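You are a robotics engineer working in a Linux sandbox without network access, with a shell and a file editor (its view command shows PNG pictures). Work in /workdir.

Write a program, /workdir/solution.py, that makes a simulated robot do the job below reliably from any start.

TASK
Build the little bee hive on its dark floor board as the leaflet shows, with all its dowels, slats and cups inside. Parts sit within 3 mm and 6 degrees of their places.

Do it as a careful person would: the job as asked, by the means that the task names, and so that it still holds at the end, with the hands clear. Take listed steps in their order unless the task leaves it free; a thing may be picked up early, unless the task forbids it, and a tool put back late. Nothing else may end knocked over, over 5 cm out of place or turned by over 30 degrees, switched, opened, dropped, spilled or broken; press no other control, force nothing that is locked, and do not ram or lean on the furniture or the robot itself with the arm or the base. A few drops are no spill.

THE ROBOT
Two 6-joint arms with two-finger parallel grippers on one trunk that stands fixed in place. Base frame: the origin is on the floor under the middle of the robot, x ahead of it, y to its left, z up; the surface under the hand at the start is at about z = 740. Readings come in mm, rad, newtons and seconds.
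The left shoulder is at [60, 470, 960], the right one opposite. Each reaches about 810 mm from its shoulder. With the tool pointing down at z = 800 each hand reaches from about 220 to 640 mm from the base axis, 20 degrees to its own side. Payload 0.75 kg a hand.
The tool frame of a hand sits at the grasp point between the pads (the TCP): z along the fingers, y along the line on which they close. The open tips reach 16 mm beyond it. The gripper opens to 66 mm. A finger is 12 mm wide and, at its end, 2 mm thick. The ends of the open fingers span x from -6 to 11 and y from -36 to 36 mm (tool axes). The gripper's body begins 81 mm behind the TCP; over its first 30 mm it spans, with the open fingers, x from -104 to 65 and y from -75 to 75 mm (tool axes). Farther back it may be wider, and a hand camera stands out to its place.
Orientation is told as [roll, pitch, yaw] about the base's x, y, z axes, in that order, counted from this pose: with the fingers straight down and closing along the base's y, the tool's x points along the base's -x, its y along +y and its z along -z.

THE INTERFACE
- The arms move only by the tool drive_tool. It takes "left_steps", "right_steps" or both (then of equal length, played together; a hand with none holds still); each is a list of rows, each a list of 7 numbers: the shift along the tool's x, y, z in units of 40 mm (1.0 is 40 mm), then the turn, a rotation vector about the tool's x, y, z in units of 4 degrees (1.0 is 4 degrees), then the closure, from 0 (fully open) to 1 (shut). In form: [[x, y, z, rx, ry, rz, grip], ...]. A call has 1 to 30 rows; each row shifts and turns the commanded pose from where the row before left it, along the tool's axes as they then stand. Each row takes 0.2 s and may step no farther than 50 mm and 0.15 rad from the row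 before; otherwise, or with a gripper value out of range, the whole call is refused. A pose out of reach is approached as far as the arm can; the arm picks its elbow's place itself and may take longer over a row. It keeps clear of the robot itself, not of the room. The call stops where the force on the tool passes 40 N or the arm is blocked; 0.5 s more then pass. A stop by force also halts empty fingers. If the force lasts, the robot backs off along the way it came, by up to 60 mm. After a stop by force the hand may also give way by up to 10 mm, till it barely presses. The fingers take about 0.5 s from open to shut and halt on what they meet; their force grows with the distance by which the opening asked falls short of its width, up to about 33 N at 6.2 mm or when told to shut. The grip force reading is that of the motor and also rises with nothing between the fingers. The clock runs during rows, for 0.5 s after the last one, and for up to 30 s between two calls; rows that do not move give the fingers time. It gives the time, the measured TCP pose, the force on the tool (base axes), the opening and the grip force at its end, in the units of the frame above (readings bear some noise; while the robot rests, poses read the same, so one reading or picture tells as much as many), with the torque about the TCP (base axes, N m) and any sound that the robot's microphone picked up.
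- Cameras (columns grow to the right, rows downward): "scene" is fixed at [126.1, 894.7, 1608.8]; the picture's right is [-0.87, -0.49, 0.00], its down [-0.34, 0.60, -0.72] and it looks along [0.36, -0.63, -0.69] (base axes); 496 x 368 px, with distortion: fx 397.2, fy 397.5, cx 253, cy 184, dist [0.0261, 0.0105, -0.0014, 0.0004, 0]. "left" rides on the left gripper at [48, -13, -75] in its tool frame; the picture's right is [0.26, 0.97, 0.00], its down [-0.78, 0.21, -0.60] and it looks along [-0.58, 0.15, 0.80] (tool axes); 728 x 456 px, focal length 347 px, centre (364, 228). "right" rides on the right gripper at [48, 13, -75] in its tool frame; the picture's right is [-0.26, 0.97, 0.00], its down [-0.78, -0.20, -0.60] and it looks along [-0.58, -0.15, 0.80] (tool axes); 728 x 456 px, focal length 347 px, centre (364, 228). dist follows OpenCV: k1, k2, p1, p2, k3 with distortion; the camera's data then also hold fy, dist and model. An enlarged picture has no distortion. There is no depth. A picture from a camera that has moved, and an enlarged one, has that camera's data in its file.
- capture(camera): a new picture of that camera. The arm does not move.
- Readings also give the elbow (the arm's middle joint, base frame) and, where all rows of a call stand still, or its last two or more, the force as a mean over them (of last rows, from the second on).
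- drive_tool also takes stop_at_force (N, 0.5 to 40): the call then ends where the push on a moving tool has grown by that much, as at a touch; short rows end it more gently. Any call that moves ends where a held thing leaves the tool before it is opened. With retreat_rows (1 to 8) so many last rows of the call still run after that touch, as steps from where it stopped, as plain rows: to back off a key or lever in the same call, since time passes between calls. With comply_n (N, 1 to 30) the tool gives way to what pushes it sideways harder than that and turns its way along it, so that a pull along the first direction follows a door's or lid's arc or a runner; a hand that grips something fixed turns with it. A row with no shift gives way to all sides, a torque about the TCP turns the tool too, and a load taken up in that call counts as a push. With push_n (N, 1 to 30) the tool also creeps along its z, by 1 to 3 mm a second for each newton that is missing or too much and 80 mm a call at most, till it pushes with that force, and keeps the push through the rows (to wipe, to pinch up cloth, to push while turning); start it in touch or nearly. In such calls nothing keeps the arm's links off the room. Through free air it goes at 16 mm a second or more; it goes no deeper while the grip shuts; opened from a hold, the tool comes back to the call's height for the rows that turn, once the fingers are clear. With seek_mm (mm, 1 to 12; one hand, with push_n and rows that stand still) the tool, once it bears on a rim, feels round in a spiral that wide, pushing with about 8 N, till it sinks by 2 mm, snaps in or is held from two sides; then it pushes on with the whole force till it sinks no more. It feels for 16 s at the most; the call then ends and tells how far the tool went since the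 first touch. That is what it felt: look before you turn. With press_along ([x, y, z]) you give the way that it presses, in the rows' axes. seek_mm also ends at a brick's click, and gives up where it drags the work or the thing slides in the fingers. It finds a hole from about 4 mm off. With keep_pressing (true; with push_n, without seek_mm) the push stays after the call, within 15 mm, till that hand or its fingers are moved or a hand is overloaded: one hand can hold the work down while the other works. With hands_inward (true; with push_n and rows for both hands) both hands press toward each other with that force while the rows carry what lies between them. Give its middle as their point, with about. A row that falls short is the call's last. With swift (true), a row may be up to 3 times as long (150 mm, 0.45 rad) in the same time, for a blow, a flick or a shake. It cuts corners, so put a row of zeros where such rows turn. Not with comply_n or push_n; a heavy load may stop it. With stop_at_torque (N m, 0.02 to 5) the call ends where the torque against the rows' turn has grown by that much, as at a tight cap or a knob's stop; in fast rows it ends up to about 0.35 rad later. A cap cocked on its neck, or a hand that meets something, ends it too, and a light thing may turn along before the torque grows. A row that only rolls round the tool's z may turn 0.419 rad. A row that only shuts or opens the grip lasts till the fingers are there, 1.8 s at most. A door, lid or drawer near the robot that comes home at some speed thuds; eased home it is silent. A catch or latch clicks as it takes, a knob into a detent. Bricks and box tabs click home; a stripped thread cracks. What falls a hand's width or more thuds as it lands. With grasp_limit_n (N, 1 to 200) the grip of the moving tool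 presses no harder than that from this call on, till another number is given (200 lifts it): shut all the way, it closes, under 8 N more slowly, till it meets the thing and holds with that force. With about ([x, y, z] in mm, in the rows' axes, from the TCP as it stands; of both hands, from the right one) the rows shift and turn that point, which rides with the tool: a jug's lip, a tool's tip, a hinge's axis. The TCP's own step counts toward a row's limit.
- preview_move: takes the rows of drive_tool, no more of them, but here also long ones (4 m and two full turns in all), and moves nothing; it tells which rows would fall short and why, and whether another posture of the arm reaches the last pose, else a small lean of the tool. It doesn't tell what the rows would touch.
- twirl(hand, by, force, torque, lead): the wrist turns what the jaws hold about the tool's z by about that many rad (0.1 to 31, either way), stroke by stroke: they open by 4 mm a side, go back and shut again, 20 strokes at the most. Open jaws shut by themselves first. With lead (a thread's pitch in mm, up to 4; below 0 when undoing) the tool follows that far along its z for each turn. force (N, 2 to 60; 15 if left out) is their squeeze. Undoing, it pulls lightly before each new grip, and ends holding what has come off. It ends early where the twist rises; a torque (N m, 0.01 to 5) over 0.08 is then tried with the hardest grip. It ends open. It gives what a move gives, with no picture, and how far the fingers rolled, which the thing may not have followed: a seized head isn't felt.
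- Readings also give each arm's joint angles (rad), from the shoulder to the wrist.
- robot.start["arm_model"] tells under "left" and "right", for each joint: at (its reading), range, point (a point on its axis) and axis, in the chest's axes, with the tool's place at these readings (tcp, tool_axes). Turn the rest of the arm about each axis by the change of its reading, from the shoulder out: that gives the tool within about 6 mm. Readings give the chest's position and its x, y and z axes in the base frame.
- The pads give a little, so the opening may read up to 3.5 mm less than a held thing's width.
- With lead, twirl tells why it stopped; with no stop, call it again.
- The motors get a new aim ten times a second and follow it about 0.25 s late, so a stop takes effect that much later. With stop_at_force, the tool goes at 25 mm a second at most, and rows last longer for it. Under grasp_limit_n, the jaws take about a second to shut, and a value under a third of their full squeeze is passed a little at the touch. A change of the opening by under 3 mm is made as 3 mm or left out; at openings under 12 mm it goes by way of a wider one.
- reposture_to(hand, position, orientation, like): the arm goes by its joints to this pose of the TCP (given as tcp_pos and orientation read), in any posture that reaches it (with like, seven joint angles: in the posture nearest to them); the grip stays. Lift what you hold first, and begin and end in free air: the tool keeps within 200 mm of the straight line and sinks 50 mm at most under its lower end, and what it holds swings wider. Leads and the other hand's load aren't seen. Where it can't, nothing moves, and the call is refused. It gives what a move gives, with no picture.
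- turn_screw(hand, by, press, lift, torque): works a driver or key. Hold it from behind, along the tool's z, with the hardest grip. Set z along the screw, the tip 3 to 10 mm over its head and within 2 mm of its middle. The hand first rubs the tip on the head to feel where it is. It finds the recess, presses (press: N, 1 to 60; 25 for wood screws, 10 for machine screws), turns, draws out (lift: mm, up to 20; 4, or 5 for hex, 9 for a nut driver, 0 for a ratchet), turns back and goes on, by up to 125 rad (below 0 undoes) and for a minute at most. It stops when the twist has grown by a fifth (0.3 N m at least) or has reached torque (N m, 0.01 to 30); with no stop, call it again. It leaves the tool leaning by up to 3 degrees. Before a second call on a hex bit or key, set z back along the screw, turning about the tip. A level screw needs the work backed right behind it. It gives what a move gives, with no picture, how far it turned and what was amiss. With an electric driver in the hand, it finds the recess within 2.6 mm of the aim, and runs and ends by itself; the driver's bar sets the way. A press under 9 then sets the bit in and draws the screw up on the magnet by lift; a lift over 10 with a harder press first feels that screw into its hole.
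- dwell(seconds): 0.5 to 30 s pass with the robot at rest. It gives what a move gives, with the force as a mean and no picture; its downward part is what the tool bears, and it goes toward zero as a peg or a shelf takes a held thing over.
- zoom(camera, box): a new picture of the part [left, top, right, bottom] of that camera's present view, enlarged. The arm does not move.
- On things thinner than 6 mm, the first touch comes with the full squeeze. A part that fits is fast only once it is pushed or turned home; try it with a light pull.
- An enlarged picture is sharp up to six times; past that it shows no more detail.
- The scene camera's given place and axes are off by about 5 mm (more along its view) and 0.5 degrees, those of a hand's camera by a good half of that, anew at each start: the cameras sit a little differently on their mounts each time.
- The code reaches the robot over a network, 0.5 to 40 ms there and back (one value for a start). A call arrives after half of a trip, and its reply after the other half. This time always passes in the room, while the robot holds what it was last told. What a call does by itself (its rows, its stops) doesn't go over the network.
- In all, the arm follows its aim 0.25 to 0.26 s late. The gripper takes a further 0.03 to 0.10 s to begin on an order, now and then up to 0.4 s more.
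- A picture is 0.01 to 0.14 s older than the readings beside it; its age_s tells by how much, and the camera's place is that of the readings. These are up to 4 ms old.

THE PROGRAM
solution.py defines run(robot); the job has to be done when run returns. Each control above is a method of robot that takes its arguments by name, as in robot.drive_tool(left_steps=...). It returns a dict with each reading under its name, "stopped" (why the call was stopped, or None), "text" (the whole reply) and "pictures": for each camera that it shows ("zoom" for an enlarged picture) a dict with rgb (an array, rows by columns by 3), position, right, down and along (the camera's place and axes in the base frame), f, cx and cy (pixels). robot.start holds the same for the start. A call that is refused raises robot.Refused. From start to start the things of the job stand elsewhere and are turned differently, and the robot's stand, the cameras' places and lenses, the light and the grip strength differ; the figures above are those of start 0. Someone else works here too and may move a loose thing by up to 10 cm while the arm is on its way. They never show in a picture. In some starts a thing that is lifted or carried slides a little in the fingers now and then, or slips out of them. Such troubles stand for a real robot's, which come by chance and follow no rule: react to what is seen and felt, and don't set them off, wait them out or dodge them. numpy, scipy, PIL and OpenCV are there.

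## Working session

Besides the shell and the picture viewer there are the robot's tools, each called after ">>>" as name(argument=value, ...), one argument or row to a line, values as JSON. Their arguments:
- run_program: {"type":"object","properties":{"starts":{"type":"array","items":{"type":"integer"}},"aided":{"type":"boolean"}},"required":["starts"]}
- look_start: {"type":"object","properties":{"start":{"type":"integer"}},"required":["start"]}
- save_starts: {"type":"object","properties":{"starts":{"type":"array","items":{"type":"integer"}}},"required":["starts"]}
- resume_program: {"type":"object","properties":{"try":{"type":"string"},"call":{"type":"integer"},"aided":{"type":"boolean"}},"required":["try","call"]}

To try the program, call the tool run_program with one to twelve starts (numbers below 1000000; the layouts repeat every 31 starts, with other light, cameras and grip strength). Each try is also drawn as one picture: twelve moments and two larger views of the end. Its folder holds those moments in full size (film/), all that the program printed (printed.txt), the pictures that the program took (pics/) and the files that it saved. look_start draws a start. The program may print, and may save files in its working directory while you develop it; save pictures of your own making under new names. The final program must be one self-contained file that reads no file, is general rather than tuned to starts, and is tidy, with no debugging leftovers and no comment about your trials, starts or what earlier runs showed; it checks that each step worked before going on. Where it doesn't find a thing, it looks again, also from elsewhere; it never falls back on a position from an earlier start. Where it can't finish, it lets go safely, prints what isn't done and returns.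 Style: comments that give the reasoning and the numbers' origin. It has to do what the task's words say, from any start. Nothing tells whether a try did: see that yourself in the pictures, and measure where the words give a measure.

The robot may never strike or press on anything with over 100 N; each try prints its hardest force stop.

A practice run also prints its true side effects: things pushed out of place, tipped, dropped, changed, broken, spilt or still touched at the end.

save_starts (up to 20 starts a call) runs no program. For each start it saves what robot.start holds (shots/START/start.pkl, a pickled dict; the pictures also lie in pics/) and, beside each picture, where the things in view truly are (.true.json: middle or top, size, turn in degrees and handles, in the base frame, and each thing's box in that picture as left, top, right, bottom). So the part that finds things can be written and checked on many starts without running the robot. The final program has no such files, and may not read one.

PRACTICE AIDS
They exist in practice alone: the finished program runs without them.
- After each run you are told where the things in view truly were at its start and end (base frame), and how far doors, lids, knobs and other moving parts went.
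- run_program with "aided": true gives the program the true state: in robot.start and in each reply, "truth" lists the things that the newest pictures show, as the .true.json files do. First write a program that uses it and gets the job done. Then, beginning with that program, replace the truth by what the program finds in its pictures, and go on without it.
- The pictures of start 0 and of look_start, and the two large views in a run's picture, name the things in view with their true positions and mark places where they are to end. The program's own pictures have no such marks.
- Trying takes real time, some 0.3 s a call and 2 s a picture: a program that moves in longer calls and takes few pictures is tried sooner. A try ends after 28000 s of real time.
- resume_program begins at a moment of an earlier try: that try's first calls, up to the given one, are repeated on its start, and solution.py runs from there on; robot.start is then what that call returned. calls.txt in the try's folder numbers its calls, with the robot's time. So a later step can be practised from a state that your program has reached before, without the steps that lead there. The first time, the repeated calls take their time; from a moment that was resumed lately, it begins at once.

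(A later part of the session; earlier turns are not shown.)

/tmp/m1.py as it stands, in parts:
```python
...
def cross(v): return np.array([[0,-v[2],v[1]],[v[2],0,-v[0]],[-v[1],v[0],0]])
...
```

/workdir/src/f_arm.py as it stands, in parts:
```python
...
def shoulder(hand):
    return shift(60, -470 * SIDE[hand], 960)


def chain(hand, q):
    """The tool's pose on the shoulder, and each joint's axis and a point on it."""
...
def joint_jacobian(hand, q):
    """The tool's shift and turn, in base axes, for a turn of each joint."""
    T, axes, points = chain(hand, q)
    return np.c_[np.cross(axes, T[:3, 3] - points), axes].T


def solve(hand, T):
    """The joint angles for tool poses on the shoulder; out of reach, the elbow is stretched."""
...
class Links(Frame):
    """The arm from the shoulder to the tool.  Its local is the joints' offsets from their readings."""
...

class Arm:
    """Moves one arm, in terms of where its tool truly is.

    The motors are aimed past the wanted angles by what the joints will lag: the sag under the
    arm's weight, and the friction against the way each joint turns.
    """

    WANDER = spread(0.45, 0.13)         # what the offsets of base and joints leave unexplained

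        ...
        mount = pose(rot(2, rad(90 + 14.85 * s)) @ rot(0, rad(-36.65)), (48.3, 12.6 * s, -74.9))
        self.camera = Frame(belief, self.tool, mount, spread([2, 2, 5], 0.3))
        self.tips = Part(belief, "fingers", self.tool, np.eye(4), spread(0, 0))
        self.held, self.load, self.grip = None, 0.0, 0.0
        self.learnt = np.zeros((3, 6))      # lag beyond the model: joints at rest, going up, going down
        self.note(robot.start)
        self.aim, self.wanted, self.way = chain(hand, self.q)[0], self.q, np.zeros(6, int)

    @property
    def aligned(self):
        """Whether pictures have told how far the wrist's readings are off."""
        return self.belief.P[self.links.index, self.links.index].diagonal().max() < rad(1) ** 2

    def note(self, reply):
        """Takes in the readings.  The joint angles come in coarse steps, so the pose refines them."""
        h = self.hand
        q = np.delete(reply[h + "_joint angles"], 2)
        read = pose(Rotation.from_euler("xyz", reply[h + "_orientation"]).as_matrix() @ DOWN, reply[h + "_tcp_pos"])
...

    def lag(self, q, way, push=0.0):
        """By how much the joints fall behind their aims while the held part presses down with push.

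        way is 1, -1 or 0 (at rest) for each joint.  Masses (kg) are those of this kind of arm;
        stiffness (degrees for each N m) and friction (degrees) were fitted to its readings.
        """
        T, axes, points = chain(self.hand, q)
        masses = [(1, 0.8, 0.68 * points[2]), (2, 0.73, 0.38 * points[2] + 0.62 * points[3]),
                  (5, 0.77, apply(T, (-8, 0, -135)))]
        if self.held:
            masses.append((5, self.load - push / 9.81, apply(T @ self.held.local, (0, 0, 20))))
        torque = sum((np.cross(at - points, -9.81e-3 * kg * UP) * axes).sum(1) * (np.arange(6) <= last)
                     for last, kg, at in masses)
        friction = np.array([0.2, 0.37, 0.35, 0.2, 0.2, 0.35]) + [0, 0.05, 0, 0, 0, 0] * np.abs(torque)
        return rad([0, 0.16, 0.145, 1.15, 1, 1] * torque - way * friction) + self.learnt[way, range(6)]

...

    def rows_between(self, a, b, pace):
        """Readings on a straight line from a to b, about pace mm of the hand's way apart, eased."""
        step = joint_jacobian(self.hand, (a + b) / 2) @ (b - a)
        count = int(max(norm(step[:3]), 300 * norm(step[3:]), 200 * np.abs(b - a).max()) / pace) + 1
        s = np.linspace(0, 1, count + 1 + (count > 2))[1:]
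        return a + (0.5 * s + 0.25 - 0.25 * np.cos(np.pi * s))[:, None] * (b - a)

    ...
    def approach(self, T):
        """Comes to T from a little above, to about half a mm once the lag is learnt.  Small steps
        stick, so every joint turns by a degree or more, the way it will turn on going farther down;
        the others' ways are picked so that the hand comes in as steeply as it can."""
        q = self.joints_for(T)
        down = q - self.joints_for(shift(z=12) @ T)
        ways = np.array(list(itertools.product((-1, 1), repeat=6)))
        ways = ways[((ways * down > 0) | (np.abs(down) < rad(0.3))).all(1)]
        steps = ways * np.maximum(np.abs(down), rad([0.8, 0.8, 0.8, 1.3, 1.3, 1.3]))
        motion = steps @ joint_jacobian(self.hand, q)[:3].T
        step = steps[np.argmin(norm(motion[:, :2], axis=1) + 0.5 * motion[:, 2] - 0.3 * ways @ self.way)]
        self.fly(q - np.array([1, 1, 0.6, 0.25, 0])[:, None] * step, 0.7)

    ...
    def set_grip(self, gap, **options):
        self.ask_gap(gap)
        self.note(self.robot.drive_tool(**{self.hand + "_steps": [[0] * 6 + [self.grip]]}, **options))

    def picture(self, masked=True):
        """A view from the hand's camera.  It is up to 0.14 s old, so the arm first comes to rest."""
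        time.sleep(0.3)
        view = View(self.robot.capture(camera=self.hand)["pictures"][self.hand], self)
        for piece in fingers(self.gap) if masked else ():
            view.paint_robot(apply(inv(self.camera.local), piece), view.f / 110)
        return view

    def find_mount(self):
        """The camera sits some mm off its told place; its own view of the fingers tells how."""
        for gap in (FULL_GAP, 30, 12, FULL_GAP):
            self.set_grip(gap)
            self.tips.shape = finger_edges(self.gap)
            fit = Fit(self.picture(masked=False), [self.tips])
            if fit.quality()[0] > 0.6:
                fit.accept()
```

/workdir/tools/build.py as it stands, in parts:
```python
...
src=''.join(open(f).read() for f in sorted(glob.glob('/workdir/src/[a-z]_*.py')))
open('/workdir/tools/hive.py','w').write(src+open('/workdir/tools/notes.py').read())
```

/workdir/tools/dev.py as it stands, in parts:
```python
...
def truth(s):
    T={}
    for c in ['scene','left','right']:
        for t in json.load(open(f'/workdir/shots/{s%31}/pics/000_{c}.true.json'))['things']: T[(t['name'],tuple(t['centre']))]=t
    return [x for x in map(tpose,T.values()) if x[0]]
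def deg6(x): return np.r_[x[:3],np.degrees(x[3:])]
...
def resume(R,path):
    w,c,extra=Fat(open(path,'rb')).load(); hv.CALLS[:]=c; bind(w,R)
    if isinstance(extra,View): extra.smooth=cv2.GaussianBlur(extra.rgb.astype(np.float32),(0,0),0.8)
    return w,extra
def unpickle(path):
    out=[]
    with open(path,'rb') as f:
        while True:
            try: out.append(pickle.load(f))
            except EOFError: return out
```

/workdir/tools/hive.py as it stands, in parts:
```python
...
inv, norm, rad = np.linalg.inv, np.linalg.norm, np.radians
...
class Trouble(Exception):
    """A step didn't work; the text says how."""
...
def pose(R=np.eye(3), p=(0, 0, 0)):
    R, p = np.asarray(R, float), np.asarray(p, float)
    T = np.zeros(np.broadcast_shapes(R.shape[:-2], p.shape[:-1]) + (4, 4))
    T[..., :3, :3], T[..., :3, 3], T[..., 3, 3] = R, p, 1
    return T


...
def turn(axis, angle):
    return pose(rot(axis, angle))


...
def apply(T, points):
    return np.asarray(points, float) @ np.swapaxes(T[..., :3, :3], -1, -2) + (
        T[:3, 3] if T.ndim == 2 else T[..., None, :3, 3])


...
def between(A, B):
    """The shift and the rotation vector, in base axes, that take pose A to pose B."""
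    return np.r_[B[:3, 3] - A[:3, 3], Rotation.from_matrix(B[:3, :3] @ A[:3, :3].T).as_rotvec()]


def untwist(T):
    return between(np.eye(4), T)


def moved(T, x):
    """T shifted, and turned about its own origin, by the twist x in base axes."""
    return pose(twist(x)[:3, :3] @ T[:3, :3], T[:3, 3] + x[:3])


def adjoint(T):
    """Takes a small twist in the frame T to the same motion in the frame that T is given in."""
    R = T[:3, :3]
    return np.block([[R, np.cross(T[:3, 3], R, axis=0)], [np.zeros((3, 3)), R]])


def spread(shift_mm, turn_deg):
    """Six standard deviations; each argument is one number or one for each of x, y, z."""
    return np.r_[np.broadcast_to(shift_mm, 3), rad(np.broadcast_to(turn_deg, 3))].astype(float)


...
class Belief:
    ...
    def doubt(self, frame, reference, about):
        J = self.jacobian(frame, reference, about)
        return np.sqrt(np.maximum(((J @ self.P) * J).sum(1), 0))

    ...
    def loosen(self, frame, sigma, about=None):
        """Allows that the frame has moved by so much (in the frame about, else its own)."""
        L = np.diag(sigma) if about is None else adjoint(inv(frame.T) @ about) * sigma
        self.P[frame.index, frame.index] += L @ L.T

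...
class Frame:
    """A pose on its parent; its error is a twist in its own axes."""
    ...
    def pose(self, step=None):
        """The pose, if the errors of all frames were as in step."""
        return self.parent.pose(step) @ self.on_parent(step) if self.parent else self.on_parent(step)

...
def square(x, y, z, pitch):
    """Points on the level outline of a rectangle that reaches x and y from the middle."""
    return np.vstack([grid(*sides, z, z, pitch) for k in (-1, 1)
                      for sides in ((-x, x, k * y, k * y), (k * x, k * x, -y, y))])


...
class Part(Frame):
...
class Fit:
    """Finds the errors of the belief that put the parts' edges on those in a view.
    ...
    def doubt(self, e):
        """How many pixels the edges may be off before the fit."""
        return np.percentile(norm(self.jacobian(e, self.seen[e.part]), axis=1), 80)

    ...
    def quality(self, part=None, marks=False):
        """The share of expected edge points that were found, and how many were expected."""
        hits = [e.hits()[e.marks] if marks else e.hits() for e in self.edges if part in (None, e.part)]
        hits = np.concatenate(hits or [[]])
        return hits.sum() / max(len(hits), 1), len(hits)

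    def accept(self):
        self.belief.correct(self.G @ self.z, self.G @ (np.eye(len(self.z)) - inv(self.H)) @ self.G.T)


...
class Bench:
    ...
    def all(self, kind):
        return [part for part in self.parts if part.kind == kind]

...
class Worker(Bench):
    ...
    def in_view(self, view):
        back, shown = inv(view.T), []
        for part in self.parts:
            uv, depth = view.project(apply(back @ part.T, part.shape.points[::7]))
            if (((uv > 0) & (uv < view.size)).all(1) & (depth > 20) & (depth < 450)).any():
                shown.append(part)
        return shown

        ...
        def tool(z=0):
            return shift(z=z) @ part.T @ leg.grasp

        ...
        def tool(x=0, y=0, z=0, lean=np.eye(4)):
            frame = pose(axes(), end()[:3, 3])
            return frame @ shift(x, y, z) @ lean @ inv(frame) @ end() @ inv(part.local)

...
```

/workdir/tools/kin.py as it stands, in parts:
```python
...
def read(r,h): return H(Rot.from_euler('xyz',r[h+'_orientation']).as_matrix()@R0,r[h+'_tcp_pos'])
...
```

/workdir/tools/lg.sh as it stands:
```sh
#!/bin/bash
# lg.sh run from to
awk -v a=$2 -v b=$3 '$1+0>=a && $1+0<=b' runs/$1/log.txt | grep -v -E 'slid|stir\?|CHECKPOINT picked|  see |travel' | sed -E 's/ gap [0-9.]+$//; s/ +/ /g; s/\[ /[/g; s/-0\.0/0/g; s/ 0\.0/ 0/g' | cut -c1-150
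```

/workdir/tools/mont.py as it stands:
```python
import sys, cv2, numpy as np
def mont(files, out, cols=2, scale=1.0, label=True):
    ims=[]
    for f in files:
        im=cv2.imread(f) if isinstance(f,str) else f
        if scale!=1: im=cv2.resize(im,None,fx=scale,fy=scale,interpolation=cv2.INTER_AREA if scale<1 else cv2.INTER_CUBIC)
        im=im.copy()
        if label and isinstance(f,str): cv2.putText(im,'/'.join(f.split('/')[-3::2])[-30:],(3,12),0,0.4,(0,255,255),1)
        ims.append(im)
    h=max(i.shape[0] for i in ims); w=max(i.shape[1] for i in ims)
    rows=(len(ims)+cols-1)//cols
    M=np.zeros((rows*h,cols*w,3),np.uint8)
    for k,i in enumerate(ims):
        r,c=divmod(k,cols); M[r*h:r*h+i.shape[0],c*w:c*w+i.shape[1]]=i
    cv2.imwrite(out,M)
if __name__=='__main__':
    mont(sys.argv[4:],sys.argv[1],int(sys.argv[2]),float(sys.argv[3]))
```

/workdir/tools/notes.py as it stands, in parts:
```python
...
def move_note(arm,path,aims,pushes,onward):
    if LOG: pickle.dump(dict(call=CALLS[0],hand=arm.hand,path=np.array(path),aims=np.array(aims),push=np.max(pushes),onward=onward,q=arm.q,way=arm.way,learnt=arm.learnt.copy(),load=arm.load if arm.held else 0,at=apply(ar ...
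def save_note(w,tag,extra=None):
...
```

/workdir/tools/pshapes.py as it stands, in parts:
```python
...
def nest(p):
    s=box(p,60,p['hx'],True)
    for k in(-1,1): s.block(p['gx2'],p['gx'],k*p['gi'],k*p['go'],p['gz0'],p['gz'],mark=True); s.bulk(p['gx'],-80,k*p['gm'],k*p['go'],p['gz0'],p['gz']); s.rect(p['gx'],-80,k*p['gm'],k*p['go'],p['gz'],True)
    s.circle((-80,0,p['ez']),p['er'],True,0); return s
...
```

View /workdir/view/a.png

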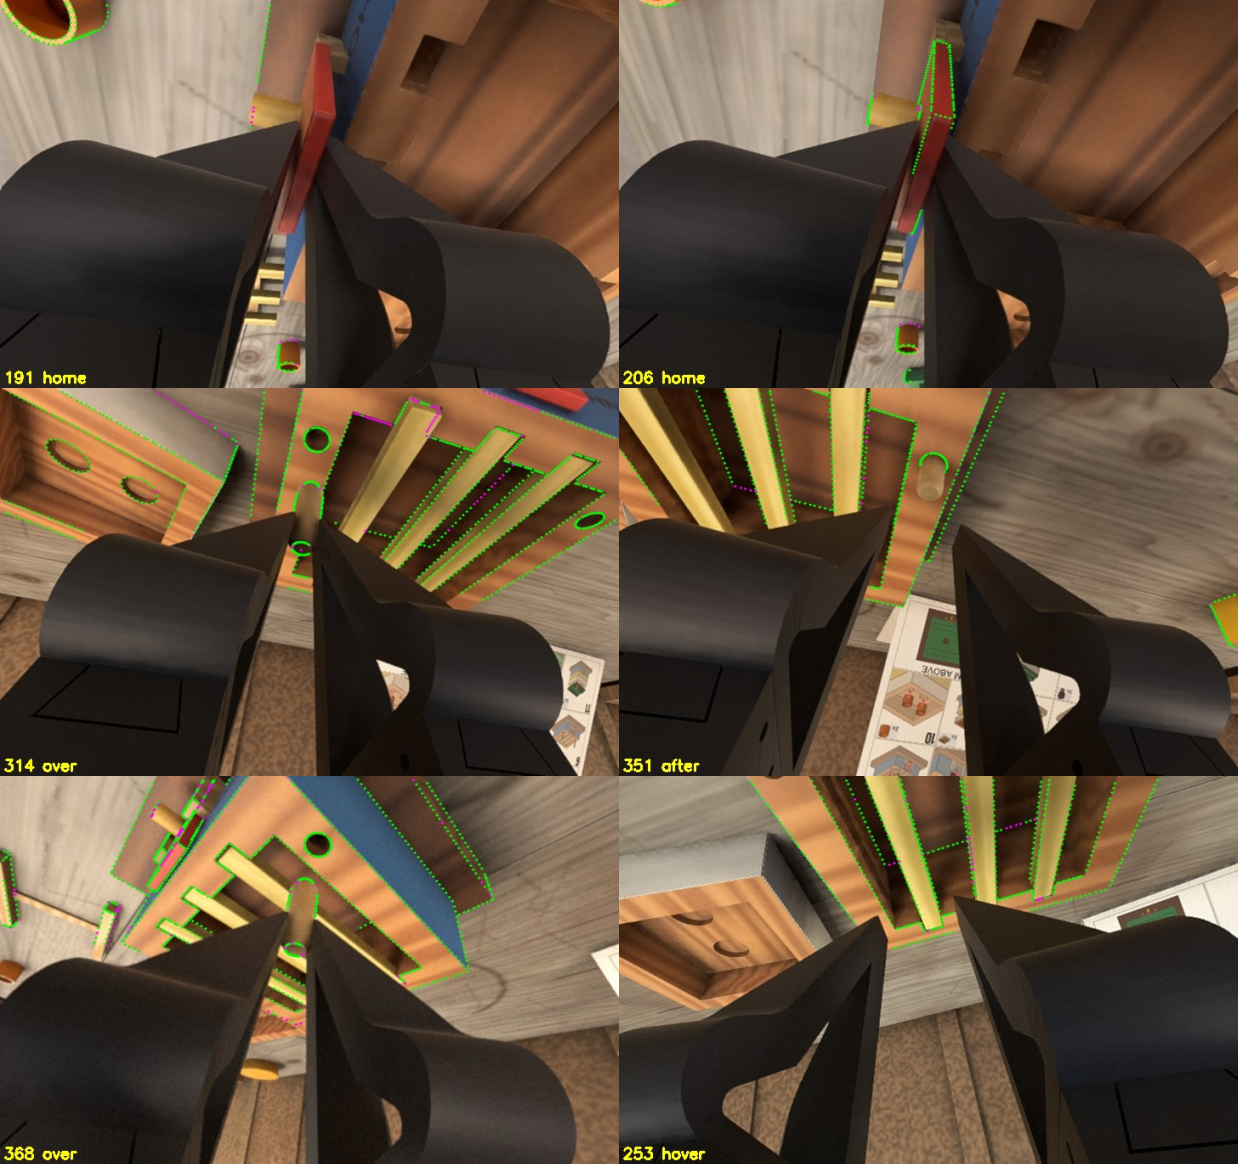

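```bash
cd /workdir && python3 - <<'E'
import sys; sys.path.insert(0,'tools')
from dev import *
for run,names,lo,hi in (('016_start8',('bamboo slat','nest box'),290,440),('016_start11',('nest box','hive floor','entrance plate'),150,230),('016_start15',('bamboo slat',),300,400)):
    last={}
    for c,T in unpickle(f'runs/{run}/truth.pkl'):
        if lo<=c<=hi:
            for t in (T['things'] if isinstance(T,dict) else T):
                if t['name'] in names:
                    key=(t['name'],tuple(t['centre']),t['yaw'],t.get('tilt'),tuple(t['foot_top_z']))
                    if key not in last: last[key]=c; print(run,c,key)
E
tools/lg.sh 016_start8 268 312
```

```text
016_start8 290 ('nest box', (495.0, 219.0, 800.0), -89.0, 0, (770.0, 830.0))
016_start8 290 ('bamboo slat', (500.0, 255.0, 825.0), -89.0, 0, (821.0, 829.0))
016_start8 290 ('bamboo slat', (500.0, 219.0, 825.0), -89.0, 0, (821.0, 829.0))
016_start8 290 ('bamboo slat', (500.0, 186.0, 838.0), -89.0, 3, (833.0, 843.0))
016_start8 296 ('nest box', (493.0, 221.0, 800.0), -90.0, 0, (770.0, 830.0))
016_start8 296 ('bamboo slat', (498.0, 256.0, 825.0), -90.0, 0, (821.0, 829.0))
016_start8 296 ('bamboo slat', (498.0, 220.0, 825.0), -90.0, 0, (821.0, 829.0))
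016_start8 296 ('bamboo slat', (497.0, 185.0, 826.0), -90.0, 3, (821.0, 830.0))
016_start8 301 ('bamboo slat', (498.0, 257.0, 825.0), -90.0, 0, (821.0, 829.0))
016_start8 301 ('bamboo slat', (498.0, 221.0, 825.0), -90.0, 0, (821.0, 829.0))
016_start8 301 ('bamboo slat', (496.0, 185.0, 830.0), -90.0, 5, (821.0, 839.0))
016_start8 326 ('nest box', (493.0, 222.0, 800.0), -90.0, 0, (770.0, 830.0))
016_start8 326 ('bamboo slat', (499.0, 257.0, 825.0), -90.0, 0, (821.0, 829.0))
016_start8 347 ('bamboo slat', (496.0, 185.0, 830.0), -89.0, 5, (821.0, 839.0))
016_start8 374 ('bamboo slat', (498.0, 185.0, 833.0), -89.0, 4, (828.0, 838.0))
016_start8 378 ('bamboo slat', (499.0, 186.0, 825.0), -90.0, 0, (821.0, 829.0))
016_start11 151 ('nest box', (494.0, 20.0, 817.0), -90.0, 1, (786.0, 848.0))
016_start11 151 ('entrance plate', (393.0, 444.0, 765.0), 1.0, 0, (740.0, 790.0))
016_start11 155 ('nest box', (494.0, 21.0, 800.0), -90.0, 0, (770.0, 830.0))
016_start11 174 ('entrance plate', (393.0, 444.0, 794.0), 2.0, 1, (769.0, 819.0))
016_start11 176 ('entrance plate', (412.0, 21.0, 855.0), -90.0, 0, (830.0, 880.0))
016_start11 179 ('entrance plate', (414.0, 19.0, 854.0), -90.0, 3, (829.0, 880.0))
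016_start11 191 ('nest box', (497.0, 19.0, 800.0), -90.0, 0, (770.0, 830.0))
016_start11 191 ('entrance plate', (403.0, 26.0, 824.0), -90.0, 3, (798.0, 850.0))
016_start11 195 ('entrance plate', (401.0, 26.0, 808.0), -90.0, 2, (783.0, 834.0))
016_start11 206 ('nest box', (500.0, 14.0, 800.0), -88.0, 0, (770.0, 830.0))
016_start11 206 ('entrance plate', (409.0, 17.0, 825.0), -89.0, 2, (799.0, 850.0))
016_start11 210 ('entrance plate', (404.0, 20.0, 825.0), -90.0, 3, (799.0, 851.0))
016_start11 218 ('entrance plate', (399.0, 19.0, 804.0), -90.0, 2, (778.0, 830.0))
016_start11 222 ('nest box', (503.0, 13.0, 800.0), -88.0, 0, (770.0, 830.0))
016_start11 222 ('entrance plate', (364.0, 18.0, 755.0), -119.0, 40, (729.0, 781.0))
016_start15 301 ('bamboo slat', (552.0, 6.0, 825.0), -90.0, 0, (821.0, 829.0))
016_start15 301 ('bamboo slat', (551.0, -29.0, 825.0), -90.0, 0, (821.0, 829.0))
016_start15 301 ('bamboo slat', (552.0, -64.0, 830.0), 89.0, 4, (821.0, 839.0))
016_start15 305 ('bamboo slat', (551.0, -68.0, 838.0), 90.0, 7, (830.0, 846.0))
016_start15 309 ('bamboo slat', (552.0, 7.0, 825.0), -90.0, 0, (821.0, 829.0))
016_start15 309 ('bamboo slat', (552.0, -29.0, 825.0), -90.0, 0, (821.0, 829.0))
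016_start15 313 ('bamboo slat', (556.0, -69.0, 837.0), 90.0, 7, (833.0, 842.0))
016_start15 319 ('bamboo slat', (552.0, -66.0, 826.0), 90.0, 1, (821.0, 830.0))
016_start15 323 ('bamboo slat', (552.0, -66.0, 825.0), 90.0, 0, (821.0, 829.0))
016_start15 351 ('bamboo slat', (551.0, 4.0, 825.0), -91.0, 0, (821.0, 829.0))
016_start15 351 ('bamboo slat', (549.0, -31.0, 825.0), -91.0, 0, (821.0, 829.0))
016_start15 351 ('bamboo slat', (549.0, -68.0, 825.0), 89.0, 0, (821.0, 829.0))
016_start15 378 ('bamboo slat', (550.0, 4.0, 825.0), -90.0, 0, (821.0, 829.0))
016_start15 378 ('bamboo slat', (549.0, -31.0, 825.0), -90.0, 0, (821.0, 829.0))
016_start15 378 ('bamboo slat', (549.0, -67.0, 825.0), 89.0, 0, (821.0, 829.0))
268 rim [1.3 -0.5 1.1 0.1 0.2 0] F [0.9 -0.7 2.0]
269 rim [0.6 -1.4 0.2 0 0 0.2] F [1.5 -0.6 2.5]
270 rim [-1.2 -0.3 0 -0.1 0 0.1] F [1.4 -0.1 0.6]
271 rim [-0.2 0.4 -0.2 -0.2 0 -0.2] F [0.3 0.1 1.5]
272 swept [0.4 0 9.8 -6.0 1.3 0.1] F [-3.2 2.6 3.4]
273 in [0.6 -0.2 6.0 -0.5 -0.1 0.2] F [-3.9 2.6 5.2]
273 in [0.6 -0.2 6.0 -0.5 -0.1 0.2] F [-3.9 2.6 5.2]
274 home [0.8 -0.1 5.9 -0.2 -0.3 0.1] F [-1.7 2.4 11.9]
275 home 8.1 [1.3 -0.4 6.4 0 1.4 0] F [-1.7 2.4 11.9]
275 up [1.3 -0.4 6.4 0 1.4 0] F [-1.7 2.4 11.9]
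279 rim [0.1 0.1 -1.6 0 0.3 0] F [1.2 -0.7 1.5]
280 swept [-4.0 0.6 9.1 -5.9 -0.8 0] F [-3.9 3.9 3.7]
281 in [-1.9 -0.5 6.6 0 -0.1 -0.2] F [-4.9 3.8 5.2]
285 stirred [0.6 -1.1 6.8 0.1 -0.3 0.1] F [5.8 -5.3 1.9]
285 in [0.6 -1.1 6.8 0.1 -0.3 0.1] F [5.8 -5.3 1.9]
286 home 8.9 [0.4 0 7.1 0.2 1.5 -0.1] F [5.8 -5.3 1.9]
286 up [0.4 0 7.1 0.2 1.5 -0.1] F [5.8 -5.3 1.9]
290 rim [0.2 -0.4 0.8 0.2 0.4 0] F [0.7 1.0 1.0]
291 swept [-0.5 1.6 11.0 5.9 -1.0 0.4] F [2.5 -2.5 1.8]
292 in [0.3 0.3 10.8 0 -0.1 0.4] F [-1.5 -0.7 6.1]
294 in [-0.1 1.1 5.0 0.1 0 -0.2] F [6.2 -3.8 -0.7]
295 home [-0.3 0.9 2.1 0 -0.4 -0.3] F [2.0 -0.5 7.4]
296 home 3.7 [0.8 -0.1 2.1 0.3 -1.3 -0.3] F [2.0 -0.5 7.4]
296 up [0.8 -0.1 2.1 0.3 -1.3 -0.3] F [2.0 -0.5 7.4]
301 refit slat 80/112
301 as left 0.80 [0.6 -0.8 9.7 1.3 -0.6 0] F [-0.5 -0.6 -2.6]
301 refit slat 77/98
301 as seated 0.77 [-0.2 -0.5 0.9 0 0.1 0] F [-0.5 -0.6 -2.6]
301 CHECKPOINT step 6 t=0 cpu=35
301 LEG dowel left True tilt 20 [620.3 606.6 740.0] [456.1 147.3 817.5]
305 near [0.6 -5.1 -2.2 -0.9 0.3 -0.1]
306 near [-1.4 -4.3 -0.3 -0.6 0.1 0.1]
307 near [0.6 1.5 -1.7 0.1 -0.1 -0.1]
308 down [0.7 2.2 1.0 0.1 -0.2 0.5]
309 down [0.7 2.0 0.8 0.1 -0.2 0.4]
310 gap 8.4 [0.5 1.9 0.2 0 -0.2 0.5]
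```

```bash
cd /workdir && cat > /tmp/g.py <<'E'
import sys,glob,re,collections; sys.path.insert(0,'/workdir/tools')
from dev import *
S=collections.defaultdict(list)
for run in ('016_start15','016_start8'):
    tags={int(l.split()[0]):l.split()[2] for l in open(f'/workdir/runs/{run}/log.txt') if '  see ' in l}
    for f in sorted(glob.glob(f'/workdir/runs/{run}/ck/v*.pkl')):
        w,view=resume(None,f); c=int(f[-8:-4]); arm=view.arm
        if tags[c] in('down','after','hover') and c%2: continue
        T0=arm.tool.T; ref=[p for p in w.in_view(view) if p is not arm.held and p.kind in('nest','floor','brood','tray','lid','rest')]
        if not ref: continue
        rel=inv(ref[0].T)@T0
        w.belief.loosen(arm.tool,spread(2,1))
        fit=Fit(view,ref,w.in_view(view)); q,n=fit.quality()
        if q<.7 or n<120: continue
        fit.accept(); d=deg6(untwist(inv(rel)@inv(ref[0].T)@arm.tool.T))
        heavy=arm.held is not None and arm.load>0
        S[tags[c],heavy].append(d)
        if tags[c]=='home' or heavy: print(run,c,tags[c],arm.held.kind,n,d,arm.force)
for k,v in S.items(): print(k,len(v),np.sqrt(np.mean(np.square(v),0)).round(2).tolist())
E
time python3 /tmp/g.py
```

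```text
016_start15 111 home dowel 475 [ 0.1  0.1 -0.4  0.1  0.1 -0.1] [-0.8  1.4  4.5]
016_start15 163 home plate 320 [-1.4 -0.9  0.6  0.0  0.3  0.1] [1.3 0.5 5.0]
016_start15 191 home slat 332 [ 0.2 -0.6  0.4 -0.2  0.0 -0.2] [2.0 2.3 5.3]
016_start15 217 home slat 211 [-0.7  1.6  0.8 -0.2 -0.0 -0.5] [-0.1  0.7  8.9]
016_start15 246 home slat 277 [ 0.7 -0.7  0.1 -0.1 -0.1 -0.1] [-3.6 -3.3  4.4]
016_start15 270 home slat 227 [ 0.8  0.8 -0.6  0.2  0.0  0.0] [-0.3  0.0  9.6]
016_start15 278 home slat 219 [ 1.2  1.7 -0.4  0.2 -0.0  0.1] [ 0.5 -1.0  5.4]
016_start15 301 home slat 224 [ 1.2 -0.6 -0.9  0.2 -0.0  0.1] [-0.2  0.3  7.1]
016_start15 309 home slat 226 [ 0.9 -0.8 -1.2  0.3  0.0  0.3] [-2.0  0.1 10.3]
016_start15 319 home slat 226 [ 0.1  0.2 -0.4  0.1 -0.0  0.0] [-3.9 -2.3  6.5]
016_start15 351 home dowel 262 [-2.1  1.2  0.4  0.0 -0.1 -0.6] [-0.3 -0.5  6.6]
016_start15 378 home dowel 562 [-0.4  0.3 -0.2  0.0  0.1  0.1] [0.8 2.4 4.2]
016_start15 422 over brood 358 [-0.9 -0.6  0.4  0.1  0.1 -0.3] [-7.3 -6.7 -3.1]
016_start15 425 rim brood 338 [ 0.1  0.3  0.7 -0.2  0.2 -0.0] [ 0.2  1.2 -0.4]
016_start15 432 home brood 205 [-1.1 -1.2  0.1 -0.3  0.2 -0.0] [2.5 1.5 6.4]
016_start15 460 home dowel 556 [ 0.2  0.1 -0.2  0.0  0.0 -0.1] [ 1.4 -2.0  6.5]
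016_start15 487 home dowel 558 [-0.7 -0.0 -0.7  0.1  0.2  0.1] [ 3.0 -0.5  9.5]
016_start8 111 home dowel 126 [-0.1 -0.2 -0.4 -0.0  0.1 -0.1] [-0.2  0.8  6.8]
016_start8 166 home plate 301 [-0.8 -1.3  0.8 -0.2  0.1 -0.2] [-0.6  1.6  9.2]
016_start8 196 home slat 258 [ 0.3 -0.6 -0.2 -0.1 -0.1  0.1] [-0.4  1.2 11.6]
016_start8 205 home slat 264 [-0.9 -0.0 -0.2  0.1 -0.2  0.5] [ 1.1 -0.3  4.3]
016_start8 231 home slat 223 [-0.7  0.0  0.0  0.1 -0.1  0.2] [-0.7  1.2  5.8]
016_start8 264 home slat 193 [-0.3 -0.0 -0.8  0.3 -0.1  0.0] [-2.5  3.4  8.9]
016_start8 275 home slat 189 [-0.4  0.3 -0.3  0.2 -0.1 -0.1] [-1.7  2.4 11.9]
016_start8 286 home slat 195 [ 0.6  1.7 -0.5  0.3  0.0  0.2] [ 5.8 -5.3  1.9]
016_start8 296 home slat 190 [-2.5 -0.7  1.0 -0.1 -0.1 -0.4] [ 2.0 -0.5  7.4]
016_start8 322 home dowel 479 [-1.3 -0.2 -0.2 -0.1 -0.0 -0.3] [-0.3 -1.5  8.3]
016_start8 347 home dowel 304 [-0.8 -0.7 -0.4 -0.3  0.2  0.1] [-1.5  0.9  7.7]
016_start8 364 over brood 154 [ 1.6 -1.4  0.6 -0.4  0.0 -0.1] [ 0.7  0.9 -0.9]
016_start8 367 rim brood 158 [ 0.4 -0.7 -1.5  0.1 -0.0 -0.1] [ 0.3 -1.0 -0.8]
016_start8 378 rim brood 158 [ 0.5 -0.2 -0.4 -0.1  0.0  0.0] [-0.6  0.1 -0.9]
016_start8 383 home brood 130 [ 1.1 -1.3  2.9  0.3 -0.8 -0.1] [-0.6 -1.7  1.6]
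016_start8 410 home dowel 447 [-0.8 -0.4 -0.1 -0.2  0.0 -0.2] [0.2 0.4 4.3]
016_start8 433 home dowel 269 [-0.5 -0.5 -0.2 -0.1 -0.0  0.2] [-0.2  1.8  4.5]
('down', False) 10 [0.55, 0.75, 0.7, 0.27, 0.31, 0.16]
('over', False) 20 [1.01, 0.9, 0.91, 0.21, 0.16, 0.25]
('rim', False) 28 [0.54, 0.57, 0.45, 0.17, 0.12, 0.19]
('home', False) 27 [0.96, 0.79, 0.55, 0.17, 0.1, 0.25]
('after', False) 10 [0.55, 0.35, 0.64, 0.12, 0.09, 0.19]
('lifted', False) 14 [0.49, 0.46, 0.83, 0.17, 0.3, 0.11]
('hover', False) 8 [0.55, 0.63, 0.64, 0.33, 0.14, 0.14]
('over', True) 2 [1.32, 1.06, 0.5, 0.27, 0.05, 0.21]
('rim', True) 3 [0.35, 0.43, 1.0, 0.13, 0.1, 0.06]
('home', True) 2 [1.06, 1.28, 2.07, 0.3, 0.57, 0.09]
real	0m8.514s
user	0m7.352s
sys	0m0.451s
```

```bash
cd /workdir && grep -h -A3 -E "refit (nest|brood)" runs/01[56]_*/log.txt | grep -E "as (left|seated)" | cut -c1-70; cat > /tmp/g.py <<'E'
import sys,glob; sys.path.insert(0,'/workdir/tools')
from dev import *
for run in ('016_start15','016_start8'):
    last=None
    for f in sorted(glob.glob(f'/workdir/runs/{run}/ck/v*.pkl')):
        w,view=resume(None,f); c=int(f[-8:-4]); nest=w.all('nest')[0]; fl=w.all('floor')[0]
        if nest.parent is not fl: continue
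        w.belief.loosen(fl,spread([2,2,0],[0,0,1])); w.belief.loosen(nest,spread([2,2,0],[0,0,1]))
        if not all(p in w.in_view(view) for p in (fl,nest)): continue
        fit=Fit(view,[fl,nest],w.in_view(view))
        if min(fit.quality(p)[1] for p in(fl,nest))<50 or min(fit.quality(p)[0] for p in(fl,nest))<.7: continue
        fit.accept(); d=w.belief.doubt(nest,fl,nest.T)
        if d[:2].max()<.6: print(run,c,deg6(untwist(nest.local))[[0,1,5]],d[:2])
E
python3 /tmp/g.py
```

```text
141  as left 0.88 [ 0.8  1.1  0.4 -0.2 -0.5 -0.1] F [ 0.2 -0.4 -2.8] g
141  as seated 0.87 [ 0.5  0.9  0.6 -0.1 -0.1 -0.1] F [ 0.2 -0.4 -2.8]
159  as left 0.97 [-1.5  1.4 -2.4  0.2 -0.1 -0.3] F [ 1.0 -1.0 -2.1] g
159  as seated 0.97 [-0.7  0.9 -1.6  0.0 -0.0 -0.2] F [ 1.0 -1.0 -2.1]
138  as left 0.87 [ 0.1  0.7  0.2 -0.1 -0.1 -0.0] F [ 0.6  1.4 -2.0] g
138  as seated 0.87 [ 0.1  0.4  0.0 -0.1 -0.1 -0.0] F [ 0.6  1.4 -2.0]
406  as left 0.88 [-0.4 -1.1  0.5 -0.2 -0.0 -0.5] F [ 0.1  0.7 -2.9] g
436  as left 0.82 [-1.3 -0.2  0.2 -0.1  0.1  0.1] F [-0.5 -0.4 -2.2] g
436  as seated 0.82 [-1.0  0.2  0.0  0.0  0.0  0.2] F [-0.5 -0.4 -2.2]
140  as left 0.82 [ 0.7  0.4 -0.0 -0.0  0.6  0.1] F [-0.4 -0.1 -2.0] g
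140  as seated 0.82 [ 0.3  0.4 -0.1  0.1  0.1  0.1] F [-0.4 -0.1 -2.0]
141  as left 0.80 [-0.3  0.6  0.3 -0.1  0.0  0.1] F [-1.1  0.3 -2.2] g
141  as seated 0.80 [-0.1  0.5  0.2 -0.0  0.0  0.1] F [-1.1  0.3 -2.2]
387  as left 0.83 [-1.7 -1.1  1.9  0.0  0.6  0.1] F [-0.5  0.5 -2.8] g
387  as seated 0.81 [-1.4 -0.3  1.3  0.0  0.3  0.0] F [-0.5  0.5 -2.8]
016_start15 368 [-0.7 -0.9 -0.8] [0.3 0.3]
016_start15 371 [-0.7 -0.9 -0.8] [0.3 0.3]
016_start15 378 [-1.1 -0.4 -0.3] [0.2 0.3]
016_start15 382 [-1.0 -0.2 -0.3] [0.3 0.3]
016_start15 479 [-0.9 -0.1  0.1] [0.3 0.3]
016_start15 482 [-0.8  0.1 -0.1] [0.3 0.3]
016_start15 487 [-0.7 -0.0  0.2] [0.3 0.3]
016_start15 491 [-1.2 -0.0  0.3] [0.3 0.3]
016_start8 441 [-0.5  2.0 -0.3] [0.5 0.5]
```

```bash
cd /workdir && cp -r src old/src016 && python3 - <<'E'
import re
p='src/f_arm.py'; s=open(p).read()
a=s.index('class Arm:'); b=s.index('    @property\n    def aligned')
s=s[:a]+'''class Lag:
    """By how much an arm's joints fall behind their aims, learnt as it moves (a Kalman filter).

    The unknowns, six of each: how far the commanded pose is from the one kept count of, the joints'
    softness (rad for each N m), their friction (rad), and a rest that holds only near one posture.
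    The first values were fitted to the readings of this kind of arm.
    """

    REST = rad([0.08, 0.1, 0.1, 0.05, 0.05, 0.05])
    SCATTER = spread(0.8, 0.11)         # every row that moves is aimed amiss by about this much

    def __init__(self, hand):
        self.hand, self.origin = hand, np.zeros(3)
        self.x = rad([*[0] * 6, 0, 0.16, 0.15, 1, 0.8, 1, 0.27, 0.25, 0.33, 0.12, 0.07, 0.24, *[0] * 6])
        self.P = np.diag(rad([*[0] * 6, 0, 0.015, 0.025, 0.12, 0.15, 0, 0.07, 0.05, 0.08, 0.04, 0.04, 0.06,
                              *np.degrees(self.REST)]) ** 2)

    def forget(self, which, keep, sigma):
        self.x[which] *= keep
        self.P[which] *= keep
        self.P[:, which] *= keep
        self.P[which, which] += np.diag(sigma ** 2 * (1 - keep ** 2))

    def restart(self, aim, sigma):
        """The commanded pose has been set anew, to within sigma of aim."""
        self.origin = aim[:3, 3]
        self.forget(slice(0, 6), 0, sigma)

    def terms(self, q, way, loads=()):
        """The lag for each unknown.  way is 1, -1 or 0 (at rest) for each joint; a load is a mass
        in kg and its place in the tool frame."""
        T, axes, points = chain(self.hand, q)
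        masses = [(1, 0.8, 0.68 * points[2]), (2, 0.73, 0.38 * points[2] + 0.62 * points[3])]
        masses += [(5, kg, apply(T, at)) for kg, at in [(0.77, (-8, 0, -135)), *loads]]
        torque = sum((np.cross(at - points, -9.81e-3 * kg * UP) * axes).sum(1) * (np.arange(6) <= last)
                     for last, kg, at in masses)
        friction = 1 + np.abs(torque) * [0, 0.26, 0.09, 0.5, 0.7, 0]        # it grows with the load
        offset = np.linalg.solve(joint_jacobian(self.hand, q), adjoint(pose(p=self.origin - T[:3, 3])))
        return np.c_[offset, np.diag(torque), np.diag(-way * friction), np.eye(6)]

    def learn(self, q, terms, miss, doubt):
        """Takes in by how much the joints missed q.  A miss far out of the usual, as when the hand
        has met something, counts for little."""
        scatter = np.linalg.solve(joint_jacobian(self.hand, q), np.diag(self.SCATTER))
        S = terms @ self.P @ terms.T + scatter @ scatter.T + np.diag(doubt ** 2)
        gain = self.P @ terms.T @ inv(S) / max(1, miss @ np.linalg.solve(S, miss) / 20) ** 2
        self.x, self.P = self.x + gain @ miss, self.P - gain @ terms @ self.P


class Arm:
    """Moves one arm, in terms of where its tool truly is.

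    The motors are aimed past the wanted angles by what the joints will lag: the sag under the
    arm's weight, and the friction against the way each joint turns.
    """

    WANDER = spread(0.45, 0.13)         # what the offsets of base and joints leave unexplained

    def __init__(self, robot, belief, hand):
        self.robot, self.belief, self.hand, s = robot, belief, hand, SIDE[hand]
        self.base = Frame(belief, None, shoulder(hand), spread([12, 4, 1.5], [0.3, 0.3, 0]))
        self.links = Links(belief, self.base, hand)
        self.tool = Frame(belief, self.links, np.eye(4), self.WANDER)
        mount = pose(rot(2, rad(90 + 14.85 * s)) @ rot(0, rad(-36.65)), (48.3, 12.6 * s, -74.9))
        self.camera = Frame(belief, self.tool, mount, spread([2, 2, 5], 0.3))
        self.tips = Part(belief, "fingers", self.tool, np.eye(4), spread(0, 0))
        self.held, self.load, self.grip, self.lag = None, 0.0, 0.0, Lag(hand)
        self.note(robot.start)
        self.wanted, self.way = self.q, np.zeros(6, int)
        # At the start the arm hangs under its commanded pose by its sag, less what friction bears.
        self.aim = chain(hand, self.q - 0.83 * self.terms(self.q) @ self.lag.x)[0]
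        self.lag.restart(self.aim, spread(1, 0.1))

'''+s[b:]
a=s.index('    def lag(self'); b=s.index('    def rows_between')
s=s[:a]+'''    def terms(self, q, push=0.0):
        loads = [(self.load - push / 9.81, apply(self.held.local, (0, 0, 20)))] if self.held else []
        return self.lag.terms(q, self.way, loads)

    def drive(self, aims):
        """Sends the motors through these joint angles, one to a row (0.2 s)."""
        rows = []
        for q in aims:
            step = between(self.aim, chain(self.hand, q)[0])
            pieces = int(max(norm(step[:3]) / 48, norm(step[3:]) / 0.145)) + 1      # a row's limits
            for _ in range(pieces):
                before, self.aim = self.aim, moved(self.aim, step / pieces)
                rows.append([*map(float, untwist(inv(before) @ self.aim) / spread(40, 4)), self.grip])
        for k in range(0, len(rows), 30):
            self.send(rows[k:k + 30])

    def send(self, rows, **options):
        reply = self.robot.drive_tool(**{self.hand + "_steps": rows}, **options)
        self.note(reply)
        if reply["stopped"]:        # the robot then takes the measured pose for the commanded one
            self.aim, self.wanted, self.way = chain(self.hand, self.q)[0], self.q, 0 * self.way
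            self.lag.restart(self.aim, spread(5, 0.7))
            raise Trouble("the %s arm was stopped: %s" % (self.hand, reply["stopped"]))

    def follow(self, path, push=0.0, onward=False):
        """Moves through these readings, one to a row, while the held part presses down with push.
        With onward it carries on from where the last move was to end, not from where it did, and so
        leaves joints alone that needn't turn."""
        self.lag.forget(slice(18, 24), np.exp(-2 * norm(path[-1] - self.wanted)), Lag.REST)
        last, aims = self.wanted if onward else self.q, []
        for q in path:
            turning = np.abs(q - last) > rad(0.1)
            self.way = np.where(turning, np.sign(q - last), self.way).astype(int)
            last = np.where(turning, q, last)
            aims.append(q - self.terms(q, push) @ self.lag.x)
        self.wanted = path[-1]
        self.drive(aims)
        move_note(self, path, aims, push, onward)

    def fly(self, path, onward=False):
        """Moves through free air, and learns from where it ends.  A joint that hardly turned may have
        stuck anywhere within its friction, and one that ended fast hasn't settled."""
        steps = np.diff([self.q, *path], axis=0)
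        self.follow(path, onward=onward)
        idle = steps[-3:].sum(0) * self.way < rad(0.7)
        doubt = rad(0.06) + idle * rad([0.2, 0.5, 0.4, 0.15, 0.1, 0.25]) + 0.04 * np.abs(steps[-1])
        self.lag.learn(self.wanted, self.terms(self.wanted), self.q - self.wanted, doubt)

'''+s[b:]
s=s.replace('''        self.fly(q - np.array([1, 1, 0.6, 0.25, 0])[:, None] * step, 0.7)''','''        self.fly(q - np.array([1, 1, 0.6, 0.25, 0])[:, None] * step)''')
s=s.replace('to about half a mm once the lag is learnt.','to about a mm.')
s=s.replace('''        self.note(self.robot.drive_tool(**{self.hand + "_steps": [[0] * 6 + [self.grip]]}, **options))''','''        self.send([[0] * 6 + [self.grip]], **options)''')
s=s.replace('''            fit = Fit(self.picture(masked=False), [self.tips])''','''            fit = Fit(self.picture(masked=False), [self.tips])''')
open(p,'w').write(s)
p='tools/notes.py'; s=open(p).read(); s=s.replace('learnt=arm.learnt.copy()','learnt=arm.lag.x.copy()'); open(p,'w').write(s)
E
```

```text
(no output)
```

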